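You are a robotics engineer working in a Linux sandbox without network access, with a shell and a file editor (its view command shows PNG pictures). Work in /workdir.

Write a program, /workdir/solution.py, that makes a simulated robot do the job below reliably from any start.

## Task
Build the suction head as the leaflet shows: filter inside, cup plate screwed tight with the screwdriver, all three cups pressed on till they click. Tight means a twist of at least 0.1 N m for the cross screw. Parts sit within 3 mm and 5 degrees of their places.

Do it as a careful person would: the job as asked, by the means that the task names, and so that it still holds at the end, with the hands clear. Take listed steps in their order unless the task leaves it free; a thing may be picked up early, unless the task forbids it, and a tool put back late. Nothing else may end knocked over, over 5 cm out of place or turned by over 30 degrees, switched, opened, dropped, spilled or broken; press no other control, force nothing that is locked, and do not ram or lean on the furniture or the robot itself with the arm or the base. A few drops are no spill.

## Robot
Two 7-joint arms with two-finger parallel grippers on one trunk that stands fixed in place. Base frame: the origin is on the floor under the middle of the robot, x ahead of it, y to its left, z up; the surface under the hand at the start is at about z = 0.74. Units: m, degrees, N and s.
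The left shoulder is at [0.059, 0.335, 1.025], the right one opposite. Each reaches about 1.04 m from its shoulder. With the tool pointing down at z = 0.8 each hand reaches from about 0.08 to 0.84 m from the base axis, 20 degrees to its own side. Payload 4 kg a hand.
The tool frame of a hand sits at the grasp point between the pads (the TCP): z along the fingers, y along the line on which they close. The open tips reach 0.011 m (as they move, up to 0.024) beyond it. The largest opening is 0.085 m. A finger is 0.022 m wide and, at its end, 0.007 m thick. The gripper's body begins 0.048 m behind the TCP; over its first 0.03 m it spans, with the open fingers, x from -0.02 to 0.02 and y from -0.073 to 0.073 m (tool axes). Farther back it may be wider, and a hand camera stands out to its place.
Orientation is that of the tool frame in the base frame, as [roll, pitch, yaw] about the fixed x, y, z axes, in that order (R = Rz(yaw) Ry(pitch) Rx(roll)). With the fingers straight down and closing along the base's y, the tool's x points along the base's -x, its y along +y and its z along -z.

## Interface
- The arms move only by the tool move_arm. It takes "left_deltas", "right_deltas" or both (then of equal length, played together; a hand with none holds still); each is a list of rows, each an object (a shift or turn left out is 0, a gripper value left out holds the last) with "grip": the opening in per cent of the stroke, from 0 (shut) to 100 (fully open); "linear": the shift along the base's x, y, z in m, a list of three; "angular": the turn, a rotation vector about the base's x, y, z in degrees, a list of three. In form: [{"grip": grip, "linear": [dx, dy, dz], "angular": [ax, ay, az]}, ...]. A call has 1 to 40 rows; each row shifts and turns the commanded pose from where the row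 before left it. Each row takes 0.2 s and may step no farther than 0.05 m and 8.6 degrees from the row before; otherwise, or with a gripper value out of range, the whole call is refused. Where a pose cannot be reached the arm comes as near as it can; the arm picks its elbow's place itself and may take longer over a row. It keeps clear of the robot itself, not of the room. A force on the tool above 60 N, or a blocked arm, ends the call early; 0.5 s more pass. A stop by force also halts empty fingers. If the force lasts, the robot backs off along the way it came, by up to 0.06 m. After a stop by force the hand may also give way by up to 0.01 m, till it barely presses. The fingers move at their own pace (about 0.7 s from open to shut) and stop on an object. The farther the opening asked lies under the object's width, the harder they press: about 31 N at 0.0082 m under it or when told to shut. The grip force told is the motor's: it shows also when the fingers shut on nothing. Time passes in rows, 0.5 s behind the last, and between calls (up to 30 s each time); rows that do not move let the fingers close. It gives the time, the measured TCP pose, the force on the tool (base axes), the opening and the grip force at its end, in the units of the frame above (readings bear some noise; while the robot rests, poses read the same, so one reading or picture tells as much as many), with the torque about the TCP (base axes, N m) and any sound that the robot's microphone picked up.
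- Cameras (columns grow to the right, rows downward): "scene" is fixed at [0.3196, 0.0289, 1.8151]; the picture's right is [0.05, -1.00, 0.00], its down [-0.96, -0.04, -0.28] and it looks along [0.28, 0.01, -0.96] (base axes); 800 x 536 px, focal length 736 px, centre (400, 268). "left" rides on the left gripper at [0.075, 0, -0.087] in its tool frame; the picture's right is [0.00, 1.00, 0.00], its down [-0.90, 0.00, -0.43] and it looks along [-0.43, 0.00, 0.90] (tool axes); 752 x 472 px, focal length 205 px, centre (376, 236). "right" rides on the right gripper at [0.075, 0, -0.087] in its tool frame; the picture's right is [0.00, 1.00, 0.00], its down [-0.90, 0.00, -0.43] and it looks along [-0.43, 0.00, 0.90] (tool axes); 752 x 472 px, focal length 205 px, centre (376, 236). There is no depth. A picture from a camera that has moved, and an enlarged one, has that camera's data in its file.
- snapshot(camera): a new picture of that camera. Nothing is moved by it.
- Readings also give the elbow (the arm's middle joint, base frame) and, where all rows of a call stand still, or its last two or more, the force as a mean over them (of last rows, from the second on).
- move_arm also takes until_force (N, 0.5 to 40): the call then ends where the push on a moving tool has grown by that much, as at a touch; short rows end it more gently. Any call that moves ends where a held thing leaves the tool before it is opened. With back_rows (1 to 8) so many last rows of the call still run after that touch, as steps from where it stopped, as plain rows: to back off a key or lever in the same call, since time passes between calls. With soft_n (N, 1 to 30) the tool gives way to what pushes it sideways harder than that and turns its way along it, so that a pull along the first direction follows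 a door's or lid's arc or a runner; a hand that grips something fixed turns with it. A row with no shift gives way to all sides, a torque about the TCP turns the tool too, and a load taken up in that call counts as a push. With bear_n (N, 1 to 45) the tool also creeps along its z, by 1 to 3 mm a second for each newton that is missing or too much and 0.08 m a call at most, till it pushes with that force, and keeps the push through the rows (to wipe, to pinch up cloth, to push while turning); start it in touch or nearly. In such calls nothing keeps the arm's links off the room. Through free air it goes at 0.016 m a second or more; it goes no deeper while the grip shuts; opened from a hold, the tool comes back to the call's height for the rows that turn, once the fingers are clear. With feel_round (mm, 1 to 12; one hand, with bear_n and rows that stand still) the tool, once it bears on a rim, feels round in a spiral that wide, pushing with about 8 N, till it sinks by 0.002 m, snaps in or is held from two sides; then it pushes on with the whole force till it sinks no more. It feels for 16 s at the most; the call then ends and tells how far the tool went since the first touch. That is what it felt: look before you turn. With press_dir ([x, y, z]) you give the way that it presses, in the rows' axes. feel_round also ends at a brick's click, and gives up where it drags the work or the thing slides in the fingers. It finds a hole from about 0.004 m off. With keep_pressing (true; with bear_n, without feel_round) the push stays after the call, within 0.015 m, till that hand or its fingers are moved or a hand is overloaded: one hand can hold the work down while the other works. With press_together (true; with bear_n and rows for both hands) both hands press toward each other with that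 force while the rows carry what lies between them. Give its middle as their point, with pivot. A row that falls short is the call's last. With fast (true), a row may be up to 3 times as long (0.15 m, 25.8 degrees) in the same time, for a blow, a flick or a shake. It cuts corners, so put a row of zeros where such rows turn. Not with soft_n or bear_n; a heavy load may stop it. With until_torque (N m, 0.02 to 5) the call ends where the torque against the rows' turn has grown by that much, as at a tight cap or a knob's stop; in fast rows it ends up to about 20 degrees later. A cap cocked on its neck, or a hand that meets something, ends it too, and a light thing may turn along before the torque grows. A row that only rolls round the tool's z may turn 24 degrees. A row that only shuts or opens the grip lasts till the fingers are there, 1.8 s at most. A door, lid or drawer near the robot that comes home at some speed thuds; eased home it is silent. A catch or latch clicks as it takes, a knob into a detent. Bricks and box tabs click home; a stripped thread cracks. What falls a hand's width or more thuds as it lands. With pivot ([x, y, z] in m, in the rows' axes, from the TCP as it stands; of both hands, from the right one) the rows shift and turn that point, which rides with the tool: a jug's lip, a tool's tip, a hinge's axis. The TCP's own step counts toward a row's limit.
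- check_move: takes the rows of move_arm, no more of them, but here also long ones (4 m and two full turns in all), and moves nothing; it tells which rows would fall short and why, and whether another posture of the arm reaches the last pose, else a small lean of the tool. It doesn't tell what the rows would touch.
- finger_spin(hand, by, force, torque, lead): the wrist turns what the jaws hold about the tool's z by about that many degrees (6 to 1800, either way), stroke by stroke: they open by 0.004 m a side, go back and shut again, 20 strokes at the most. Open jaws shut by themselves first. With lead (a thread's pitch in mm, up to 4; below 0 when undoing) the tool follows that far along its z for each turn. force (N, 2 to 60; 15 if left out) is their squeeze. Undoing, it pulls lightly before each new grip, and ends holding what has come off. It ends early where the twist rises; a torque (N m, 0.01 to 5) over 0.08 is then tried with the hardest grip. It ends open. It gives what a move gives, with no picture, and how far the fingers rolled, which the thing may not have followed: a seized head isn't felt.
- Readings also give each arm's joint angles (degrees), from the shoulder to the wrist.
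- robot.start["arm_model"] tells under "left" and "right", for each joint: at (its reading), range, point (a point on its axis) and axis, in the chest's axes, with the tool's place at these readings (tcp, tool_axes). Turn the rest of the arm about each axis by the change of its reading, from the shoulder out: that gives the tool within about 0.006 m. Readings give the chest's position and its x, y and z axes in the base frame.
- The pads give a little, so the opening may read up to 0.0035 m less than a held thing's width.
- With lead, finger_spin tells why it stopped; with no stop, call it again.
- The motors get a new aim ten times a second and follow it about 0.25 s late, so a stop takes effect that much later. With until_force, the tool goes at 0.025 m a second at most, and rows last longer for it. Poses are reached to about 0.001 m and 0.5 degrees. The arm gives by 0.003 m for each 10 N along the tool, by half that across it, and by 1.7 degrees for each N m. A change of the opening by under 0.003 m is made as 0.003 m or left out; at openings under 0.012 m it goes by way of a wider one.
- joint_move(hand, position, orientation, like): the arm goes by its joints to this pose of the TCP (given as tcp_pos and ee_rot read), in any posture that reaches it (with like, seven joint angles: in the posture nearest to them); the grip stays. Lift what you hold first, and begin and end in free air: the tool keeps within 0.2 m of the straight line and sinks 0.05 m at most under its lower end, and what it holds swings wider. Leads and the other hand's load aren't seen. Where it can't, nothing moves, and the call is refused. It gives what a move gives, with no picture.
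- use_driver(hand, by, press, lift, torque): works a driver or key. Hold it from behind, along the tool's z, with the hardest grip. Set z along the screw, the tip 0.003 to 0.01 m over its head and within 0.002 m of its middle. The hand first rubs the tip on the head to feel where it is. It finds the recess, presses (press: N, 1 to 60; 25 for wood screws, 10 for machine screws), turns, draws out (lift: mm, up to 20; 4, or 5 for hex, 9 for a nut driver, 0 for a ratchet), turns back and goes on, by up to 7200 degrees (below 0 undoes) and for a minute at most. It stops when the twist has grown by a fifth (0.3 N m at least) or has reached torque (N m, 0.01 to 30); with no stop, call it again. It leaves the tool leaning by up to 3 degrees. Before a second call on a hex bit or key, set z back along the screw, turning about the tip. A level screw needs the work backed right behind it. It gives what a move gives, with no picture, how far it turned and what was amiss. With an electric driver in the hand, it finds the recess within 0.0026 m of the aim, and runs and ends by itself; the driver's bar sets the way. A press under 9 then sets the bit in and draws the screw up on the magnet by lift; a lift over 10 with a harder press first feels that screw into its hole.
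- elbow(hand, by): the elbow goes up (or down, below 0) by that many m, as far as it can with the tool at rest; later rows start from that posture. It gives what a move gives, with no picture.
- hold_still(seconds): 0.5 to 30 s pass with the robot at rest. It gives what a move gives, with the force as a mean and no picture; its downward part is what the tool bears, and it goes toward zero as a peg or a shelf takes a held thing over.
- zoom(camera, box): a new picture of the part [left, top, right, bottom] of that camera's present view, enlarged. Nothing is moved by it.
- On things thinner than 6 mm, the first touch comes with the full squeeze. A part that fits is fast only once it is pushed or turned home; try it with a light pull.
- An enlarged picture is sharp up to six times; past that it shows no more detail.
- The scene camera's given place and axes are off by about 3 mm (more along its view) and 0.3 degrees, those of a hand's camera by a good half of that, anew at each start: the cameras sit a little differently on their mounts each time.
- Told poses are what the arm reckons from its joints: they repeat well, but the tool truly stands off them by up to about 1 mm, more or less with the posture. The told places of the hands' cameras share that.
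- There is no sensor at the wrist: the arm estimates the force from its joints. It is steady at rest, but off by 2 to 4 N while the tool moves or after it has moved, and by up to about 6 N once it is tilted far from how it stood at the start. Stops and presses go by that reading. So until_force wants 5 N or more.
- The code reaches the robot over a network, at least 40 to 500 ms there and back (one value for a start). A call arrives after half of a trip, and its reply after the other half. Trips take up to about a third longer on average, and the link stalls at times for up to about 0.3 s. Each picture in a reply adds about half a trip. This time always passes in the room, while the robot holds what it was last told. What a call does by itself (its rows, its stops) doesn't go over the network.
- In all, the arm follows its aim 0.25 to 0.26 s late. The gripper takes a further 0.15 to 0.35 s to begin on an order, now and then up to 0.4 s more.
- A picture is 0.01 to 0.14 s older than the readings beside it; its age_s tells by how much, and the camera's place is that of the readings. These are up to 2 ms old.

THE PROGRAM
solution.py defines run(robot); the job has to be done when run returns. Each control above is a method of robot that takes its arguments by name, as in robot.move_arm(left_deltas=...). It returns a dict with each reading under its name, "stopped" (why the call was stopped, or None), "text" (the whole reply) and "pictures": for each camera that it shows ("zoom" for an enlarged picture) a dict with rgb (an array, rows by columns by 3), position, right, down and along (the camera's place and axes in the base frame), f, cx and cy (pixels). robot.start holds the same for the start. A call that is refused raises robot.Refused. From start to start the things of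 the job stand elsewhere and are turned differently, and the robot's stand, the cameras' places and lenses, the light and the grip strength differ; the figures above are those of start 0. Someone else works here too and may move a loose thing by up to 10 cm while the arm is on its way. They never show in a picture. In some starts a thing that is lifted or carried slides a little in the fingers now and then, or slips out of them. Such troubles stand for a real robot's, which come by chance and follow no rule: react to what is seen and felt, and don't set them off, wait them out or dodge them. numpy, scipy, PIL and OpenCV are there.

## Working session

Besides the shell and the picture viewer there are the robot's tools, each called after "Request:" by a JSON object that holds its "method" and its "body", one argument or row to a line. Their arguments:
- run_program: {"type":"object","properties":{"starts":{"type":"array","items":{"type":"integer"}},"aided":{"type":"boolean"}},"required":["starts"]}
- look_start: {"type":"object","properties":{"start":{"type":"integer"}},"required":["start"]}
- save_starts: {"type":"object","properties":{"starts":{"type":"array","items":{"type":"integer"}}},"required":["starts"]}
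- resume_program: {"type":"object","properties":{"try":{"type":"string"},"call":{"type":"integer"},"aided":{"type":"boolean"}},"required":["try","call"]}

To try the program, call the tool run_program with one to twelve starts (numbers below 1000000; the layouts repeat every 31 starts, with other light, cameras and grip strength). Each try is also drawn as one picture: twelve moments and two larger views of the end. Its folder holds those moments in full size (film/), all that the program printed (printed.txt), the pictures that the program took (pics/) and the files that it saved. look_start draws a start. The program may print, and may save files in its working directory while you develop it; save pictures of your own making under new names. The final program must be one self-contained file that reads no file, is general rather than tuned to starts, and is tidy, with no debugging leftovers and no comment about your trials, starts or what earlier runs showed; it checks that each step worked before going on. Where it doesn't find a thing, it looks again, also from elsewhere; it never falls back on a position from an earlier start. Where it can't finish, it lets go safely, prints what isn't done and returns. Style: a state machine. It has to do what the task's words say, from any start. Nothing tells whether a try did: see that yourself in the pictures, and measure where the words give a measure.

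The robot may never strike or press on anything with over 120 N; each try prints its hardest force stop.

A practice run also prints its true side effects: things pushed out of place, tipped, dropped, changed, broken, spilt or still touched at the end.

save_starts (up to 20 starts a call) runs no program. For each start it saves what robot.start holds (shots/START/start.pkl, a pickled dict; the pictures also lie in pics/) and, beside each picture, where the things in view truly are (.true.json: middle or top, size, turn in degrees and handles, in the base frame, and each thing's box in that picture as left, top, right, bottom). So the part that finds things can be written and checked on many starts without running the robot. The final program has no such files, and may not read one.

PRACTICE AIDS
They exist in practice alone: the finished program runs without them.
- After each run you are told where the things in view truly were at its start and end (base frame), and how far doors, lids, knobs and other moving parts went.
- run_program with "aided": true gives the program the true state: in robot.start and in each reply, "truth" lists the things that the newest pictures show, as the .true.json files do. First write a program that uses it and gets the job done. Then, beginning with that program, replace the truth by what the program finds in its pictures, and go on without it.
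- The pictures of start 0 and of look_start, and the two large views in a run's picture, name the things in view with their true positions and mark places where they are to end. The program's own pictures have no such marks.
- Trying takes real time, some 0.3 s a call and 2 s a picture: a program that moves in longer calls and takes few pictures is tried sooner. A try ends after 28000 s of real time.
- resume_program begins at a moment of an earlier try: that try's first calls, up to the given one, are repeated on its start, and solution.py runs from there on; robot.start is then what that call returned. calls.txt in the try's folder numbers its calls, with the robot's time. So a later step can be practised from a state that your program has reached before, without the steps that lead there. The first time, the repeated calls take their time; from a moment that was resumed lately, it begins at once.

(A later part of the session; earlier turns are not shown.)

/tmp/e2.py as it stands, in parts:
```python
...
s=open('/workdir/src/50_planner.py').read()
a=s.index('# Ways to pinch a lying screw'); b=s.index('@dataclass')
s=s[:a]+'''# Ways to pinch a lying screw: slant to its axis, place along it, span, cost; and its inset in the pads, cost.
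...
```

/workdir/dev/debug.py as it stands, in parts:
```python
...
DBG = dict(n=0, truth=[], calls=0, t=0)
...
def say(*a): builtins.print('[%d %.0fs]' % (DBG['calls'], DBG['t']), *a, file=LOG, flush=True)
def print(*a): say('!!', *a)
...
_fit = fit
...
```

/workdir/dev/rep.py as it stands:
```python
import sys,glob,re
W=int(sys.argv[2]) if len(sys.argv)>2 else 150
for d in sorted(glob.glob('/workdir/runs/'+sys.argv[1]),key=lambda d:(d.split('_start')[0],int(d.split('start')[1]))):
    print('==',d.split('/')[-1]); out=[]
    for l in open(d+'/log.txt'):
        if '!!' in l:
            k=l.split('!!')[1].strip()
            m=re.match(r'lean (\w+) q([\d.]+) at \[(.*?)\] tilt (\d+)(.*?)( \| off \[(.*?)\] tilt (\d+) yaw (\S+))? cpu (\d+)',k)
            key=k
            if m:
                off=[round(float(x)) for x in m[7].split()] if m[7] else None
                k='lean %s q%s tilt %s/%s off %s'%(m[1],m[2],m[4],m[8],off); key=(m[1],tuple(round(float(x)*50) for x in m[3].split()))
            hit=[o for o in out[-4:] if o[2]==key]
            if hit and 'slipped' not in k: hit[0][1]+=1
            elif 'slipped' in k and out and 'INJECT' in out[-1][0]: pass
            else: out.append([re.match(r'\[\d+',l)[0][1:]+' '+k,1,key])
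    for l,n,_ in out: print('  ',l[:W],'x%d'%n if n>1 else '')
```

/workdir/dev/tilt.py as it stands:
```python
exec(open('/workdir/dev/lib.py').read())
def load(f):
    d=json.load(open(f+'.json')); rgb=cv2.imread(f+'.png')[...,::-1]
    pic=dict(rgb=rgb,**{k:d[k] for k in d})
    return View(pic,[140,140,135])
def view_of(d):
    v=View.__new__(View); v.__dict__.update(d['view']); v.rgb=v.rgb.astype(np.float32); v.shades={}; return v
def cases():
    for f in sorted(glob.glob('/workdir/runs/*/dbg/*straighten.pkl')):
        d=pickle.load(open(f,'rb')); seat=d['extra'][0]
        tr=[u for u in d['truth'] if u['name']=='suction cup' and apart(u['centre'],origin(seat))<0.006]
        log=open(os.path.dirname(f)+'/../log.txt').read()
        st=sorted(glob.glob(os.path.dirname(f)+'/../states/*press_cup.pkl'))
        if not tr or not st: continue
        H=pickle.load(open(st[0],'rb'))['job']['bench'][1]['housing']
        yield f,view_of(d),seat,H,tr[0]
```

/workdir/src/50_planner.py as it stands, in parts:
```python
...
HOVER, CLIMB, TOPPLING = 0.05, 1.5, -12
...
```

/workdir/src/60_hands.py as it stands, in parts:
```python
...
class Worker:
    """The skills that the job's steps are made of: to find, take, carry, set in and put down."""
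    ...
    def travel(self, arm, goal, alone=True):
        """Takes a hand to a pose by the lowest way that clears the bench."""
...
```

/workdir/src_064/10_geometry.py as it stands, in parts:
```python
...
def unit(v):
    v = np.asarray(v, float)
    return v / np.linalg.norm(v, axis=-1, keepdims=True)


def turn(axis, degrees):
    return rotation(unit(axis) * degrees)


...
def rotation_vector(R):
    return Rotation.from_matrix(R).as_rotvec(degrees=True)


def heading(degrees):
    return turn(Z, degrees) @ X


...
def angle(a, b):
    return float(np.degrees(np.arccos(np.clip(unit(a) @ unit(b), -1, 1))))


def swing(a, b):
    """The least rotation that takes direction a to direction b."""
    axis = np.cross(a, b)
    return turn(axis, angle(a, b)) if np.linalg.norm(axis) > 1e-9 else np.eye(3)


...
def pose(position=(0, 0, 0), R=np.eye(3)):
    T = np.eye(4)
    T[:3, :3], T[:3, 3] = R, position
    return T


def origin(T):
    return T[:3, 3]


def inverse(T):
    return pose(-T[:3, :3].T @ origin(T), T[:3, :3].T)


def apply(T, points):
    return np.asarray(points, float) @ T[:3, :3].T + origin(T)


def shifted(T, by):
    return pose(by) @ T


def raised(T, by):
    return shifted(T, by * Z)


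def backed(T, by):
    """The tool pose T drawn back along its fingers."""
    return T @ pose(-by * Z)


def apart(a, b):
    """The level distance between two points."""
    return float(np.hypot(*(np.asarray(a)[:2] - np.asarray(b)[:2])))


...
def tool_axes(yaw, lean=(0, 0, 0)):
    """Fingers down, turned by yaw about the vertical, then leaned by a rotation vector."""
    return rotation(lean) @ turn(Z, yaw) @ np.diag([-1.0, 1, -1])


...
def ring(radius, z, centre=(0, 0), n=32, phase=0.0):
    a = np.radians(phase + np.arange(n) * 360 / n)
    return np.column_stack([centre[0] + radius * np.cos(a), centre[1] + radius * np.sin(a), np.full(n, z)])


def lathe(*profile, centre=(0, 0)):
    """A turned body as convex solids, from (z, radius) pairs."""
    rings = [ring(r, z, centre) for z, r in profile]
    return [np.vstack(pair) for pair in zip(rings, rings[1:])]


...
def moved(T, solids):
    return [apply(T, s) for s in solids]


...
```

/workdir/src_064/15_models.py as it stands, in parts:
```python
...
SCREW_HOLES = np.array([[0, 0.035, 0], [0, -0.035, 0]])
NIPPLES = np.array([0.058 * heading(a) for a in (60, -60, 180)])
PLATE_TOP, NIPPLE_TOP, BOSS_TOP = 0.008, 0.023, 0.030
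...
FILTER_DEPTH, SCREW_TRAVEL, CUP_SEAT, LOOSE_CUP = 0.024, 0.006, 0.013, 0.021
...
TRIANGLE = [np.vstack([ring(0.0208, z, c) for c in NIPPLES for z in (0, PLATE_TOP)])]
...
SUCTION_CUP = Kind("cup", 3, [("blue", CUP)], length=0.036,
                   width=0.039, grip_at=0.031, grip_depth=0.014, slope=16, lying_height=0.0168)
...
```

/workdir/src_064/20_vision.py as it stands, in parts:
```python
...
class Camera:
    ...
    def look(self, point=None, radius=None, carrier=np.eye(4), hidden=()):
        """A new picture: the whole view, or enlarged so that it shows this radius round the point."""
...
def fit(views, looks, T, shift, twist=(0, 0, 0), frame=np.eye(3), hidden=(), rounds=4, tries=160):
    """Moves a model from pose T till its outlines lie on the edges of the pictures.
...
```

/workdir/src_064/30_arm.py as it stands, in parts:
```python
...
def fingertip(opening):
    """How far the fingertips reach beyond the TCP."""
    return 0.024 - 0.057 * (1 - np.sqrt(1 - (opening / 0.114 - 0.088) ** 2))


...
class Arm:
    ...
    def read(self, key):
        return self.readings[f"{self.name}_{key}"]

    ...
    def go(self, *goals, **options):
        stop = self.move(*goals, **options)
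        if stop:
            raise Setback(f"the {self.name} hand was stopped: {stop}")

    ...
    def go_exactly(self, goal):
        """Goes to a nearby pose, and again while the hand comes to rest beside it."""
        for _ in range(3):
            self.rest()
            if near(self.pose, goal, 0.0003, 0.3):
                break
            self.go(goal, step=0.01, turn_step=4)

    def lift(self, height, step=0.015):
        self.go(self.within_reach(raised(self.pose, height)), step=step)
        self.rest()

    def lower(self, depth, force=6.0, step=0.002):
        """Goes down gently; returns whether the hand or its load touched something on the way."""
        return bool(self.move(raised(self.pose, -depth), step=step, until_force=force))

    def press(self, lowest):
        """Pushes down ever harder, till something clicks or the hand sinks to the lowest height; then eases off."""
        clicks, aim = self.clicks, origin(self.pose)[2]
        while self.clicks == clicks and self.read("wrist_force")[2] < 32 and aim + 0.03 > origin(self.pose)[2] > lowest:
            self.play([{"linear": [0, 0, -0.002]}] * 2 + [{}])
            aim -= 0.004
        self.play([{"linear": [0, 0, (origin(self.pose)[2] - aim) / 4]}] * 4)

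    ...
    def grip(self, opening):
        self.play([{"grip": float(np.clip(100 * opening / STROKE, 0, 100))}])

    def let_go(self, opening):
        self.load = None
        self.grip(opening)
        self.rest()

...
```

```bash
cd /workdir; cat > /tmp/t4.py <<'E'
exec(open('/workdir/dev/tilt.py').read())
LOOKS=[("grey",TRIANGLE),("grey",[ring(0.021,BOSS_TOP)]),("grey",[ring(0.0044,0.012,c) for c in SCREW_HOLES])]
def by_plate(v,seat,H,looks=LOOKS):
    P=shifted(H,origin(seat)-origin(min((H@pose(n+CUP_SEAT*Z) for n in NIPPLES),key=lambda T:apart(origin(T),origin(seat)))))
    local=[(n,moved(inverse(seat)@P,s)) for n,s in looks]
    cups=[s for n in NIPPLES for s in moved(P@pose(n+CUP_SEAT*Z),lathe((0,0.012),(0.018,0.018),(0.036,0.022)))]
    return fit([v],local,seat,(0.0015,0.0015,0),(0,0,0.7),hidden=cups,rounds=5)
if __name__=='__main__':
  out=[]
  for f,v,seat,H,u in cases():
    s2,q2=by_plate(v,seat,H)
    t=[angle(fit([v],SUCTION_CUP.looks,s,(0.0003,0.0003,0.0005),(4,4,0),rounds=5)[0][:3,2],Z) for s in (seat,s2)]
    out.append((u['tilt'],*t))
    print(f.split('/')[3],f.split('/')[-1][:3],'true',u['tilt'],'meas %.1f plate %.1f q%.2f'%(*t,q2),((origin(s2)-origin(seat))*1000).round(1)[:2])
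  o=np.array(out); print(len(o),np.std(o[:,:1]-o[:,1:],axis=0),np.mean(o[:,:1]-o[:,1:],axis=0),np.abs(o[:,:1]-o[:,1:]).max(axis=0))
  for run,H,n,pics in (('064_start21',pose([0.65,0.09,0.815]),0,(974,987,1001,1014,1027)),('064_start21',pose([0.65,0.09,0.815]),1,(870,881,894,907,920)),('064_start29',pose([0.65,0.19,0.815]),1,(1126,1139,1153,1166,1179))):
    for p in pics:
        v=load(f'/workdir/runs/{run}/pics/{p}_zoom'); seat=H@pose(NIPPLES[n]+CUP_SEAT*Z)
        s2,q2=by_plate(v,seat,H)
        t=[rotation_vector(fit([v],SUCTION_CUP.looks,s,(0.0003,0.0003,0.0005),(4,4,0),rounds=5)[0][:3,:3]@s[:3,:3].T).round(1)[:2] for s in (seat,s2)]
        print(run,p,t,'q%.2f'%q2,((origin(s2)-origin(seat))*1000).round(1)[:2])
E
export OMP_NUM_THREADS=1 OPENBLAS_NUM_THREADS=1; python3 /tmp/t4.py
```

```text
053_start106 116 true 2 meas 2.0 plate 4.8 q0.51 [-2.5 -0.8]
053_start106 121 true 1 meas 0.9 plate 4.1 q0.52 [-2.3  1.5]
053_start106 127 true 4 meas 3.2 plate 3.4 q0.76 [ 0.2 -0.2]
053_start106 128 true 3 meas 2.4 plate 2.7 q0.75 [ 0.2 -0.2]
053_start106 129 true 1 meas 0.7 plate 1.1 q0.76 [ 0.3 -0.2]
062_start124 143 true 3 meas 2.6 plate 4.0 q0.63 [-1.3 -1.9]
062_start124 144 true 1 meas 1.1 plate 1.6 q0.63 [-1.3 -2.1]
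062_start124 149 true 1 meas 1.5 plate 4.1 q0.47 [-2.1  1. ]
062_start124 155 true 3 meas 2.2 plate 2.7 q0.70 [ 0.6 -0.6]
062_start125 151 true 1 meas 1.2 plate 4.1 q0.49 [-2.4 -1.1]
062_start125 158 true 3 meas 2.6 plate 2.3 q0.54 [-0.1 -0.3]
062_start125 159 true 2 meas 1.3 plate 0.8 q0.54 [ 0.  -0.5]
062_start125 165 true 4 meas 3.4 plate 3.4 q0.33 [2.5 0.5]
062_start125 166 true 2 meas 2.6 plate 4.2 q0.32 [0.6 1.5]
062_start125 167 true 2 meas 1.9 plate 3.8 q0.33 [0.3 1.5]
062_start126 156 true 2 meas 2.5 plate 5.9 q0.53 [-2.   1.2]
062_start126 157 true 1 meas 0.9 plate 4.3 q0.37 [-2.3  1. ]
062_start126 170 true 0 meas 0.6 plate 3.6 q0.56 [-2.3 -0.9]
062_start126 176 true 1 meas 0.1 plate 2.9 q0.46 [0.7 1.9]
062_start127 135 true 1 meas 1.4 plate 4.6 q0.40 [-2.  -1.3]
062_start127 140 true 1 meas 0.7 plate 1.0 q0.73 [ 0.5 -0.3]
062_start127 155 true 1 meas 0.2 plate 3.3 q0.54 [-2.   1.2]
062_start128 155 true 0 meas 0.5 plate 2.6 q0.60 [-1.9 -1. ]
062_start128 160 true 1 meas 1.0 plate 0.6 q0.71 [0.4 0.1]
062_start128 166 true 1 meas 0.2 plate 1.9 q0.45 [-1.   0.4]
062_start129 126 true 1 meas 2.0 plate 0.9 q0.75 [0.7 0.3]
062_start129 153 true 1 meas 1.1 plate 3.8 q0.42 [-2.1 -0.7]
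062_start129 159 true 1 meas 2.4 plate 1.2 q0.59 [-1.5  1.5]
062_start129 160 true 1 meas 2.1 plate 1.2 q0.62 [-1.3  1.6]
062_start132 143 true 1 meas 0.2 plate 0.6 q0.48 [-0.1 -0.4]
062_start132 148 true 1 meas 2.1 plate 1.4 q0.65 [ 0.9 -0.4]
062_start132 154 true 1 meas 0.3 plate 0.3 q0.61 [-0.   0.2]
062_start133 136 true 3 meas 2.1 plate 0.7 q0.56 [-1.8  1.7]
062_start133 141 true 2 meas 1.7 plate 2.2 q0.68 [ 0.4 -0.2]
062_start133 147 true 0 meas 0.1 plate 2.7 q0.36 [-1.  -1.7]
062_start134 154 true 2 meas 2.1 plate 1.7 q0.68 [0.8 0.1]
062_start134 165 true 1 meas 1.3 plate 4.4 q0.55 [-1.8 -1.2]
062_start134 171 true 6 meas 4.8 plate 4.1 q0.61 [-0.6  1.4]
062_start134 172 true 5 meas 3.0 plate 3.2 q0.62 [-0.7  1.4]
062_start134 173 true 3 meas 2.1 plate 2.5 q0.62 [-0.6  1.5]
062_start136 120 true 1 meas 0.2 plate 2.7 q0.60 [-2.1 -1.3]
062_start136 125 true 1 meas 2.0 plate 4.8 q0.58 [-2.   1.3]
062_start136 131 true 0 meas 0.4 plate 0.1 q0.58 [ 0.2 -0.1]
062_start168 183 true 4 meas 3.9 plate 3.4 q0.74 [0.5 0.1]
062_start168 184 true 4 meas 2.9 plate 3.0 q0.76 [ 0.1 -0.1]
062_start168 185 true 2 meas 1.7 plate 1.8 q0.76 [ 0.3 -0. ]
062_start168 200 true 2 meas 1.7 plate 5.0 q0.57 [-2.5 -0.7]
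062_start168 208 true 3 meas 2.9 plate 2.3 q0.58 [ 0.7 -0. ]
062_start168 209 true 2 meas 2.6 plate 1.4 q0.56 [ 0.6 -0.4]
062_start168 210 true 1 meas 1.5 plate 0.8 q0.56 [ 0.5 -0.1]
062_start199 169 true 1 meas 1.2 plate 4.9 q0.52 [-2.4 -1.2]
062_start199 174 true 3 meas 2.8 plate 4.2 q0.44 [0.5 2.4]
062_start199 175 true 2 meas 1.6 plate 1.7 q0.49 [-0.3 -0.5]
062_start199 181 true 2 meas 2.7 plate 2.3 q0.81 [0.3 0.1]
062_start199 182 true 1 meas 0.4 plate 0.6 q0.80 [0.2 0.4]
067_start21 090 true 1 meas 1.7 plate 1.0 q0.60 [ 0.8 -0.1]
067_start21 095 true 0 meas 1.3 plate 2.0 q0.50 [-0.1  1.5]
067_start21 101 true 4 meas 3.5 plate 3.9 q0.79 [-0.2  0.3]
067_start21 102 true 2 meas 1.5 plate 2.3 q0.80 [-0.3  0.9]
067_start25 102 true 1 meas 1.0 plate 0.7 q0.77 [-0.   0.2]
067_start25 107 true 3 meas 2.7 plate 3.3 q0.65 [-0.2 -0.4]
067_start25 108 true 2 meas 1.9 plate 3.1 q0.66 [-0.5 -0.8]
067_start25 116 true 1 meas 0.7 plate 0.6 q0.33 [0.5 1.3]
067_start26 096 true 2 meas 2.4 plate 2.3 q0.47 [0.4 0.4]
067_start26 097 true 2 meas 0.6 plate 0.8 q0.53 [-0.6  0.9]
067_start26 102 true 2 meas 1.8 plate 3.0 q0.29 [-1.3  0. ]
067_start26 110 true 5 meas 4.9 plate 7.3 q0.62 [0.9 2.5]
067_start26 111 true 3 meas 3.5 plate 6.1 q0.60 [1.3 2.4]
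067_start26 112 true 2 meas 3.0 plate 5.4 q0.62 [1.2 2.5]
067_start26 113 true 2 meas 1.9 plate 5.4 q0.61 [1.  2.4]
067_start29 088 true 1 meas 2.3 plate 2.3 q0.00 [0. 0.]
067_start29 093 true 3 meas 2.1 plate 3.2 q0.61 [ 0.  -0.4]
067_start29 099 true 1 meas 1.1 plate 0.6 q0.57 [0.8 0.7]
73 [0.6755 1.6277] [ 0.073  -0.8721] [1.9634 3.8769]
064_start21 974 [array([0., 0.]), array([0., 0.])] q0.54 [-1.2  0.6]
064_start21 987 [array([0., 0.]), array([0., 0.])] q0.54 [-1.3  0.4]
064_start21 1001 [array([0., 0.]), array([0., 0.])] q0.55 [-1.1  0.4]
064_start21 1014 [array([0., 0.]), array([0., 0.])] q0.54 [-1.1  0.4]
064_start21 1027 [array([0., 0.]), array([0., 0.])] q0.54 [-1.   0.3]
064_start21 870 [array([0., 0.]), array([0., 0.])] q0.31 [ 0.4 -1.7]
064_start21 881 [array([0., 0.]), array([0., 0.])] q0.30 [ 0.9 -1. ]
064_start21 894 [array([0., 0.]), array([0., 0.])] q0.30 [ 1.  -0.9]
064_start21 907 [array([0., 0.]), array([0., 0.])] q0.31 [ 1.1 -0.9]
064_start21 920 [array([0., 0.]), array([0., 0.])] q0.30 [ 0.8 -1.1]
064_start29 1126 [array([1.2, 4.2]), array([3.7, 2. ])] q0.46 [1.7 1.6]
064_start29 1139 [array([1.7, 3.6]), array([3.6, 2. ])] q0.47 [1.8 1.5]
064_start29 1153 [array([1.4, 4.4]), array([3.2, 3.1])] q0.46 [1.8 1.8]
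064_start29 1166 [array([1.7, 4.2]), array([3.6, 2.8])] q0.47 [1.8 1.7]
064_start29 1179 [array([1.7, 4.2]), array([3.1, 2.8])] q0.47 [1.8 1.5]
```

```bash
cd /workdir; cat resume.sh build.sh; ls runs/067_start26/states | sort -n | tail -5; cat > dev/x_tilt.py <<'E'

def measure(self, arm, seat, grasp):
    arm.grip(SUCTION_CUP.width + 0.013)
    self.travel(arm, raised(grasp, HOVER))
    view = arm.look(apply(seat, 0.02 * Z), 0.04)
    seen, quality = _fit([view], SUCTION_CUP.looks, seat, (0.0003, 0.0003, 0.0005), (4, 4, 0), rounds=5)
    u = min((u for u in DBG['truth'] if u['name'] == 'suction cup'), key=lambda u: apart(u['centre'], origin(seat)))
    return seen, 'lean %s %.1f true %s z %.3f' % (np.degrees(seen[:2, 2]).round(1), angle(seen[:3, 2], Z), u['tilt'], u['centre'][2])
def about(seat, R): return pose(origin(seat) + 0.004 * Z, R) @ pose(-origin(seat) - 0.004 * Z)
def bend(self, arm, seat, grasp, a, b):
    start = about(seat, a) @ grasp
    arm.go_exactly(raised(start, 0.025)); arm.lower(0.025, 10, 0.004); arm.grip(0); w = arm.opening
    arm.go(about(seat, b @ a.T) @ arm.pose, step=0.002, turn_step=2)
    say('      grip', w, 'F', arm.read('wrist_force'), arm.read('torque'))
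def straighten(self, arm, seat, grasp):
    top = min((backed(pose(apply(seat, 0.031 * Z), tool_axes(y)), fingertip(0.039) - 0.014) for y in range(0, 360, 15)), key=arm.strain)
    seen, text = measure(self, arm, seat, grasp); say('!! first', text)
    for g, name in ((grasp, 'side'), (top, 'top')):
      for k, variant in enumerate('ABABABDD'):
        try:
            seen, text = measure(self, arm, seat, g)
            bend(self, arm, seat, g, swing(Z, seen[:3, 2]), turn(heading([0, 0, 100, 100, 220, 220, 0, 100][k]), 9))
            seen, text = measure(self, arm, seat, g)
            lean = SUCTION_CUP.grip_at * seen[:3, 2] * [1, 1, 0]
            if variant == 'A':
                arm.go_exactly(shifted(g, lean + 0.025 * Z)); arm.lower(0.025, 10, 0.004); arm.grip(0)
                arm.go(shifted(arm.pose, -lean - 0.0015 * unit(lean)), step=0.002)
                say('      grip', arm.opening, 'F', arm.read('wrist_force'))
            if variant == 'B':
                bend(self, arm, seat, g, swing(Z, seen[:3, 2]), turn(np.cross(lean, Z), 2.5))
            if variant == 'D':
                arm.let_go(0)
                rim = apply(seat, SUCTION_CUP.length * Z)
                touch = backed(pose(rim, top[:3, :3]), fingertip(0))
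                self.travel(arm, raised(touch, 0.012)); arm.lower(0.025); arm.press(origin(touch)[2] - 0.02); arm.lift(HOVER)
            say('!!', name, variant, text, '->', measure(self, arm, seat, g)[1])
        except Setback as e: say('!! setback', e)
    return True
Worker.straighten = straighten
E
```

```text
#!/bin/bash
# resume.sh RUN CALL [extra.py]
cd /workdir
python3 - "$1" "$2" > /tmp/res.py <<'P'
import sys,glob,base64,zlib
f=sorted(glob.glob('/workdir/runs/%s/states/%s_*.pkl'%tuple(sys.argv[1:3])))[-1]
print('RESUME = (%s, %r)'%(sys.argv[2], base64.b64encode(zlib.compress(open(f,'rb').read())).decode()))
P
[ -n "$3" ] && cat "$3" >> /tmp/res.py
./build.sh /tmp/res.py
#!/bin/bash
# build.sh [final|extra.py]
cd /workdir
cat src/*.py > solution.py
if [ "$1" != final ]; then cat dev/debug.py >> solution.py; [ -n "$1" ] && cat "$1" >> solution.py; fi
python3 -m py_compile solution.py && wc -l solution.py
687_return_driver.pkl
717_press_cup.pkl
773_press_cup.pkl
823_press_cup.pkl
949_press_cup.pkl
```

```bash
cd /workdir; ./resume.sh 067_start26 823 dev/x_tilt.py; sed -n 820,830p runs/067_start26/calls.txt | cut -c1-120; grep -n "STATE" runs/067_start26/log.txt | tail -4
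```

```text
2349 solution.py
820 1723.3 s hold_still
821 1724.2 s move_arm
822 1725.6 s hold_still
823 1725.8 s zoom
824 1726.5 s check_move
825 1731.2 s move_arm
826 1731.5 s check_move
827 1736.0 s move_arm
828 1737.3 s hold_still
829 1737.6 s zoom
830 1737.9 s zoom
179:[717 1547s] STATE press_cup
191:[773 1639s] STATE press_cup
203:[823 1726s] STATE press_cup
224:[949 1938s] STATE press_cup
```

Request:
{"method": "resume_program", "body": {
  "try": "067_start26",
  "call": 823,
  "aided": true
}}

```text
start 26: the program ran to its end; ended at 4401 s after 1663 calls; force stops 0; side effects: none; picture: runs/068_start26/film.png
truly, at the start (base frame, m): air filter middle [0.597, 0.034, 0.759], turned 38.0 degrees; cup plate middle [0.648, 0.413, 0.755], turned -63.0 degrees; cross screw middle [0.722, 0.089, 0.744], turned -31.0 degrees; cross screw middle [0.793, -0.078, 0.744], turned 8.0 degrees; suction cup middle [0.686, 0.082, 0.758], turned 65.0 degrees; suction cup middle [0.524, 0.06, 0.758], turned -21.0 degrees; suction cup middle [0.722, -0.209, 0.758], turned 117.0 degrees; cross screwdriver middle [0.526, -0.112, 0.755], turned -74.0 degrees
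truly, at the end (base frame, m): cup plate middle [0.585, 0.14, 0.83], turned -90.0 degrees; cross screw middle [0.6, 0.175, 0.818], turned 88.0 degrees; cross screw middle [0.6, 0.105, 0.818], turned -114.0 degrees; suction cup middle [0.85, -0.044, 0.756], turned 139.0 degrees; suction cup middle [0.629, 0.19, 0.846], turned 52.0 degrees; suction cup middle [0.542, 0.14, 0.846], turned 143.0 degrees
```

```bash
cd /workdir; python3 dev/rep.py '068*' 200; grep -v "check_move" runs/068_start26/log.txt | cut -c1-190 | head -70
```

```text
== 068_start26
   911 first lean [1.7 0.3] 1.7 true 1 z 0.846 
   940 side A lean [ 0.1 -3. ] 3.0 true 6 z 0.847 -> lean [ 0.5 -1.3] 1.4 true 4 z 0.847 
   966 side B lean [-0.6 -4.1] 4.2 true 7 z 0.847 -> lean [0.5 1.7] 1.7 true 2 z 0.847 
   995 side A lean [6.6 1.6] 6.8 true 6 z 0.847 -> lean [5.6 1.9] 5.9 true 4 z 0.847 
   1025 side B lean [6.4 1.4] 6.6 true 5 z 0.847 -> lean [-0.6 -0.6] 0.9 true 5 z 0.847 
   1054 side A lean [-1.9  3.1] 3.6 true 7 z 0.847 -> lean [-0.4  1.4] 1.4 true 3 z 0.847 
   1083 side B lean [-1.4  2.9] 3.2 true 7 z 0.847 -> lean [ 1.5 -0.5] 1.6 true 2 z 0.847 
   1120 side D lean [-0.4 -3.3] 3.3 true 7 z 0.847 -> lean [ 2.8 -0.1] 2.8 true 0 z 0.846 
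   1156 side D lean [6.  2.2] 6.4 true 5 z 0.847 -> lean [3.1 0.2] 3.1 true 0 z 0.846 
   1187 top A lean [ 0.5 -5.6] 5.7 true 7 z 0.847 -> lean [ 1.6 -5.1] 5.4 true 7 z 0.847 
   1218 top B lean [ 1.  -5.1] 5.2 true 7 z 0.847 -> lean [0.7 3.2] 3.3 true 2 z 0.847 
   1230 setback the right hand was stopped: it fell short x3
   1277 top A lean [-4.4  3.7] 5.7 true 7 z 0.848 -> lean [-1.3  1.1] 1.7 true 2 z 0.847 
   1308 top B lean [-4.2  4.3] 6.0 true 7 z 0.847 -> lean [ 1.7 -2.8] 3.3 true 4 z 0.847 
   1345 top D lean [ 3.  -3.7] 4.8 true 7 z 0.847 -> lean [0.7 0.7] 0.9 true 0 z 0.846 
   1359 press_cup: the right hand was stopped: stopped in row 7 (right hand): the arm was blocked; the commanded pose is now the measured one 
   1387 lean cup q0.14 tilt 145/1 off [29, -42, -77] 
   1411 lean cup q0.67 tilt 66/67 off [0, 0, 0] 
   1455 first lean [0.5 0.2] 0.6 true 1 z 0.846 
   1484 side A lean [ 0.5 -5.2] 5.2 true 5 z 0.847 -> lean [ 1.9 -0.6] 2.0 true 2 z 0.847 
   1513 side B lean [ 0.2 -6.4] 6.5 true 6 z 0.847 -> lean [0.9 3. ] 3.1 true 4 z 0.847 
   1544 side A lean [ 7.5 -0.4] 7.5 true 8 z 0.847 -> lean [-3.9 -0.9] 4.0 true 4 z 0.847 
   1573 side B lean [6.9 1.6] 7.1 true 7 z 0.847 -> lean [-2.6 -1.1] 2.8 true 2 z 0.847 
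   1602 side A lean [-4.4  4.8] 6.5 true 7 z 0.847 -> lean [-2.7  1.9] 3.3 true 4 z 0.847 
   1631 side B lean [-4.2  5.1] 6.6 true 7 z 0.847 -> lean [ 2.7 -2.2] 3.5 true 3 z 0.847 
   1669 side D lean [ 0.6 -7.4] 7.4 true 7 z 0.847 -> lean [-0.1 -0.7] 0.7 true 0 z 0.846 
   1707 side D lean [7.  0.9] 7.1 true 7 z 0.847 -> lean [-0.1 -0.5] 0.5 true 0 z 0.846 
   1739 top A lean [ 0.9 -5. ] 5.1 true 7 z 0.847 -> lean [ 0.2 -4.6] 4.6 true 7 z 0.847 
   1766 top B lean [-0.4 -4.8] 4.8 true 7 z 0.847 -> lean [-0.1  0.6] 0.6 true 1 z 0.847 
   1778 setback the right hand was stopped: it fell short x3
   1825 top A lean [-5.2  5.1] 7.3 true 7 z 0.847 -> lean [-1.2 -2.5] 2.7 true 6 z 0.847 
   1853 top B lean [-5.7  4.8] 7.4 true 6 z 0.847 -> lean [ 2.3 -2.3] 3.3 true 5 z 0.847 
   1890 top D lean [-0.4 -4.3] 4.3 true 7 z 0.847 -> lean [-0.8  1.4] 1.6 true 0 z 0.846 
   1904 press_cup: the right hand was stopped: stopped in row 7 (right hand): the arm was blocked (hand on something outside); the commanded pose is now the measured one 
   1932 lean cup q0.21 tilt 54/68 off [12, 4, -16] x21
   1937 press_cup: there is no way to take the cup x20
   2486 Not done: 1 x cup not in place. 
[826 0s] STATE press_cup
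[832 1738s]   fit in confirm q0.73 moved [-0.7  0.2  0. ] [0. 0. 0.] to [0.628  0.1894 0.828 ]
[833 1738s]   fit in confirm q0.65 moved [ 0.5 -0.4  0. ] [0. 0. 0.] to [0.542  0.1389 0.828 ]
[841 1754s]   see(hand) cup q0.46 at [ 0.4262 -0.0207  0.758 ] tilt 180 | off [0.2 0.3 0. ] tilt 180 yaw -63.0
[841 1754s]  grasp cup right [ 0.4255 -0.0181  0.7662] yaw -75 lean 20@105 open 0.055 cost 15.2
[854 1778s]   closed 0.0248 off [-0.1  1.5  3.2] q [29.6, 57.5, -38.5, 86.5, 50.4, 69.8, 18.4]
[863 1798s]  put down [0.3764 0.1168 0.8202] yaw -30 lean 58@-30
[867 1803s]   see(scene) cup q0.72 at [0.3718 0.1149 0.7568] tilt 77 | off [-0.2 -0.1  0.8] tilt 77 yaw 95.0
[872 1813s]   see(hand) cup q0.67 at [0.3722 0.1149 0.7568] tilt 75 | off [ 0.2 -0.1  0.8] tilt 77 yaw 95.0
[872 1813s]  grasp cup right [0.3629 0.1235 0.7682] yaw -43 lean 0@-180 open 0.055 cost -3.0
[885 1834s]   closed 0.0275 off [-0.3  0.8  1.5] q [29.8, 61.9, -52.2, 83.6, 52.9, 60.7, 44.0]
[892 1849s]   load cup q0.73 at [0.6282 0.0897 0.8756] tilt 0 | off [ 0.2  0.7 -1.4] tilt 2 yaw 96.0 moved [-1.8  0.3  1.3] [-0.1  0.5 -0. ] open 0.0391
[892 1849s]   fit in bring q0.00 moved [0. 0. 0.] [0. 0. 0.] to [0.6282 0.0887 0.828 ]
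[892 1849s]  set_in [0.6301 0.0803 0.8635] yaw -75 lean 75@-75 q [-10.1, 96.8, -91.7, 51.1, 21.2, 63.8, 86.4]
[898 1859s]    poke True [0.1 0.6 8.1] [-2.2, -0.9, 1.7]
[903 1866s]     ['heard: snap']
[904 1867s]    press 1 1.9 [0.6, 3.4, 2.7] [0.6293 0.0891 0.8259]
[911 1876s] !! first lean [1.7 0.3] 1.7 true 1 z 0.846
[922 1893s]       grip 0.0391 F [-1.2, 2.6, 3.0] [-0.4, -0.33, -0.32]
[935 1912s]       grip 0.0391 F [-2.7, -3.4, 3.1]
[940 1917s] !! side A lean [ 0.1 -3. ] 3.0 true 6 z 0.847 -> lean [ 0.5 -1.3] 1.4 true 4 z 0.847
[951 1933s]       grip 0.0391 F [-3.0, 2.8, 3.0] [-0.58, -0.44, -0.27]
[961 1948s]       grip 0.0388 F [0.2, -0.8, 1.1] [-0.24, -0.51, -0.2]
[966 1953s] !! side B lean [-0.6 -4.1] 4.2 true 7 z 0.847 -> lean [0.5 1.7] 1.7 true 2 z 0.847
[977 1970s]       grip 0.0388 F [-3.3, -1.8, 2.2] [-0.5, -0.46, -0.42]
[990 1991s]       grip 0.0388 F [7.7, 3.9, 3.5]
[995 1996s] !! side A lean [6.6 1.6] 6.8 true 6 z 0.847 -> lean [5.6 1.9] 5.9 true 4 z 0.847
[1008 2014s]       grip 0.0388 F [-2.9, -1.7, 2.6] [-0.41, -0.45, -0.26]
[1020 2032s]       grip 0.0388 F [0.8, 0.7, 1.9] [-0.23, -0.38, -0.19]
[1025 2038s] !! side B lean [6.4 1.4] 6.6 true 5 z 0.847 -> lean [-0.6 -0.6] 0.9 true 5 z 0.847
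[1036 2055s]       grip 0.0388 F [-1.4, -5.3, 4.4] [-0.21, -0.48, -0.43]
[1049 2074s]       grip 0.0388 F [-2.5, 0.5, 2.1]
[1054 2080s] !! side A lean [-1.9  3.1] 3.6 true 7 z 0.847 -> lean [-0.4  1.4] 1.4 true 3 z 0.847
[1065 2096s]       grip 0.0388 F [-1.8, -3.9, 2.9] [-0.11, -0.39, -0.33]
[1078 2117s]       grip 0.0388 F [-3.1, 0.9, 1.8] [-0.29, -0.47, -0.33]
[1083 2123s] !! side B lean [-1.4  2.9] 3.2 true 7 z 0.847 -> lean [ 1.5 -0.5] 1.6 true 2 z 0.847
[1094 2140s]       grip 0.0388 F [-3.0, 1.3, 2.7] [-0.59, -0.41, -0.14]
[1113 2170s]    press 1 15.0 [0.7, 0.1, -0.5] None
[1120 2183s] !! side D lean [-0.4 -3.3] 3.3 true 7 z 0.847 -> lean [ 2.8 -0.1] 2.8 true 0 z 0.846
[1131 2200s]       grip 0.0388 F [-2.0, -2.0, 4.8] [-0.21, -0.59, -0.26]
[1149 2230s]    press 1 15.1 [-0.3, 0.7, 0.6] None
[1156 2243s] !! side D lean [6.  2.2] 6.4 true 5 z 0.847 -> lean [3.1 0.2] 3.1 true 0 z 0.846
[1169 2266s]       grip 0.0388 F [2.7, 2.5, 1.9] [-0.07, -0.1, 0.03]
[1182 2286s]       grip 0.0391 F [-0.2, -6.0, 1.7]
[1187 2292s] !! top A lean [ 0.5 -5.6] 5.7 true 7 z 0.847 -> lean [ 1.6 -5.1] 5.4 true 7 z 0.847
[1200 2311s]       grip 0.0388 F [2.2, 0.4, -0.9] [-0.03, 0.18, 0.07]
[1213 2333s]       grip 0.0388 F [0.0, 1.5, 2.8] [-0.03, 0.02, -0.02]
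[1218 2338s] !! top B lean [ 1.  -5.1] 5.2 true 7 z 0.847 -> lean [0.7 3.2] 3.3 true 2 z 0.847
[1230 2358s] !! setback the right hand was stopped: it fell short
[1245 2384s] !! setback the right hand was stopped: it fell short
[1259 2406s]       grip 0.0388 F [1.9, -1.1, -0.5] [0.18, 0.21, 0.02]
[1272 2426s]       grip 0.0388 F [-1.2, 4.2, 0.6]
[1277 2432s] !! top A lean [-4.4  3.7] 5.7 true 7 z 0.848 -> lean [-1.3  1.1] 1.7 true 2 z 0.847
[1290 2452s]       grip 0.0388 F [1.8, -0.7, 1.1] [-0.1, 0.25, -0.15]
[1303 2472s]       grip 0.0388 F [-0.1, 1.4, -0.3] [-0.13, 0.08, -0.1]
[1308 2479s] !! top B lean [-4.2  4.3] 6.0 true 7 z 0.847 -> lean [ 1.7 -2.8] 3.3 true 4 z 0.847
[1319 2496s]       grip 0.0388 F [0.0, 1.8, 1.4] [-0.24, -0.01, -0.13]
[1338 2524s]    press 1 14.8 [0.8, 0.4, 1.6] None
[1345 2533s] !! top D lean [ 3.  -3.7] 4.8 true 7 z 0.847 -> lean [0.7 0.7] 0.9 true 0 z 0.846
[1357 2553s] !! setback the right hand was stopped: it fell short
[1357 2553s] STATE press_cup
[1359 2555s]     ['heard: pop']
[1359 2555s]    stop: stopped in row 7 (right hand): the arm was blocked; the commanded pose is now the measured one
[1359 2555s] !! press_cup: the right hand was stopped: stopped in row 7 (right hand): the arm was blocked; the commanded pose is now the measured one
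[1362 2559s] STATE press_cup
[1368 2570s]   fit in confirm q0.73 moved [-0.5 -0.1  0. ] [0. 0. 0.] to [0.6282 0.1891 0.828 ]
[1369 2570s]   fit in confirm q0.70 moved [ 0.  -0.6  0. ] [0. 0. 0.] to [0.5415 0.1388 0.828 ]
[1370 2570s]   fit in confirm q0.13 moved [ 6. -6.  0.] [0. 0. 0.] to [0.6342 0.0827 0.828 ]
[1374 2576s]   see(scene) cup q0.42 at [0.6763 0.1056 0.7648] tilt 52 | off [ 37.3  21.6 -87.2] tilt 40 yaw 120.0
[1381 2594s]     ['heard: thud']
```

View /workdir/runs/068_start26/film.png

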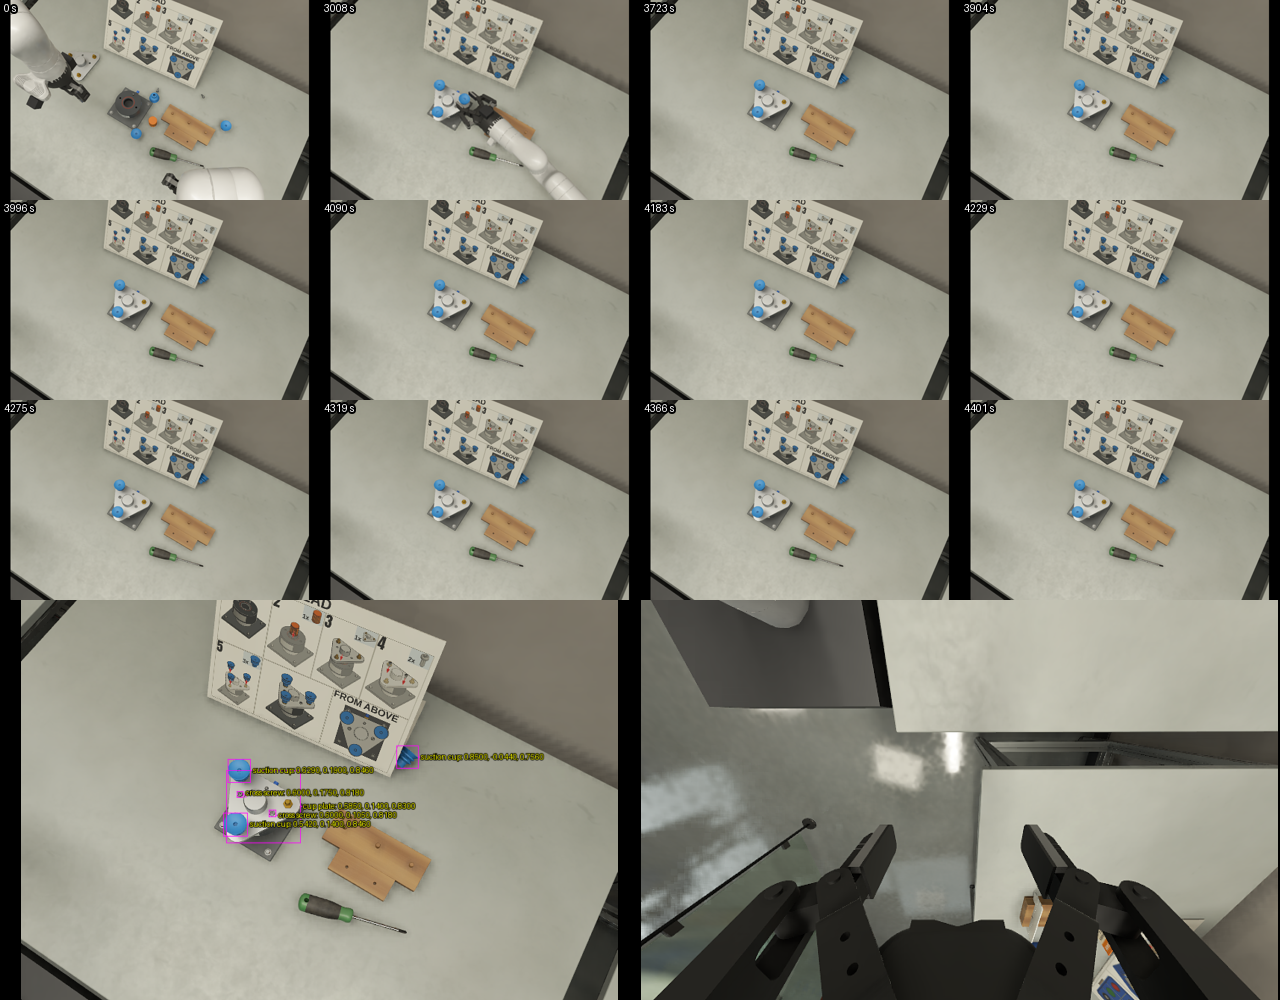

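```bash
cd /workdir; cat > /tmp/t5.py <<'E'
exec(open('/workdir/dev/tilt.py').read())
out=[]
for f,v,seat,H,u in cases():
    nominal=min((H@pose(n+CUP_SEAT*Z) for n in NIPPLES),key=lambda T:apart(origin(T),origin(seat)))
    out.append([u['tilt']]+[angle(fit([v],SUCTION_CUP.looks,nominal,(s,s,z),(4,4,0),rounds=5)[0][:3,2],Z) for s,z in ((0.0003,0.0005),(0.001,0.001),(0.002,0.001))])
o=np.array(out); e=o[:,1:]-o[:,:1]; print(len(o),np.std(e,axis=0),np.mean(e,axis=0),e.max(axis=0),e.min(axis=0)); print(o[o[:,0]<=1][:,1:].max(axis=0)); print(o[o[:,0]>=4].round(1))
E
export OMP_NUM_THREADS=1 OPENBLAS_NUM_THREADS=1; time python3 /tmp/t5.py; grep -h "^.*housing \[" runs/0[56]*/log.txt | sed 's/.*housing //' | cut -c1-24 | awk '{printf "%.2f %.2f\n", substr($1,2), $2}' | sort | uniq -c
```

```text
73 [1.0318 0.5228 0.534 ] [ 0.1572 -0.1551 -0.2032] [2.3302 1.0145 1.12  ] [-2.7608 -1.185  -1.7202]
[3.3098 1.8867 2.12  ]
[[4.  1.2 2.8 3.5]
 [4.  3.1 3.1 3.3]
 [6.  5.5 5.5 5.4]
 [5.  3.9 3.9 3.7]
 [4.  3.1 3.6 3.7]
 [4.  2.6 3.2 3.1]
 [4.  3.4 3.4 2.7]
 [5.  5.  4.1 3.3]]
      1 0.00 0.60
      2 0.60 0.04
      2 0.60 0.09
      1 0.60 0.14
      2 0.60 0.19
      1 0.65 0.04
      2 0.65 0.09
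      5 0.65 0.14
      1 0.65 0.19
real	0m9.368s
user	0m9.070s
sys	0m0.113s
```

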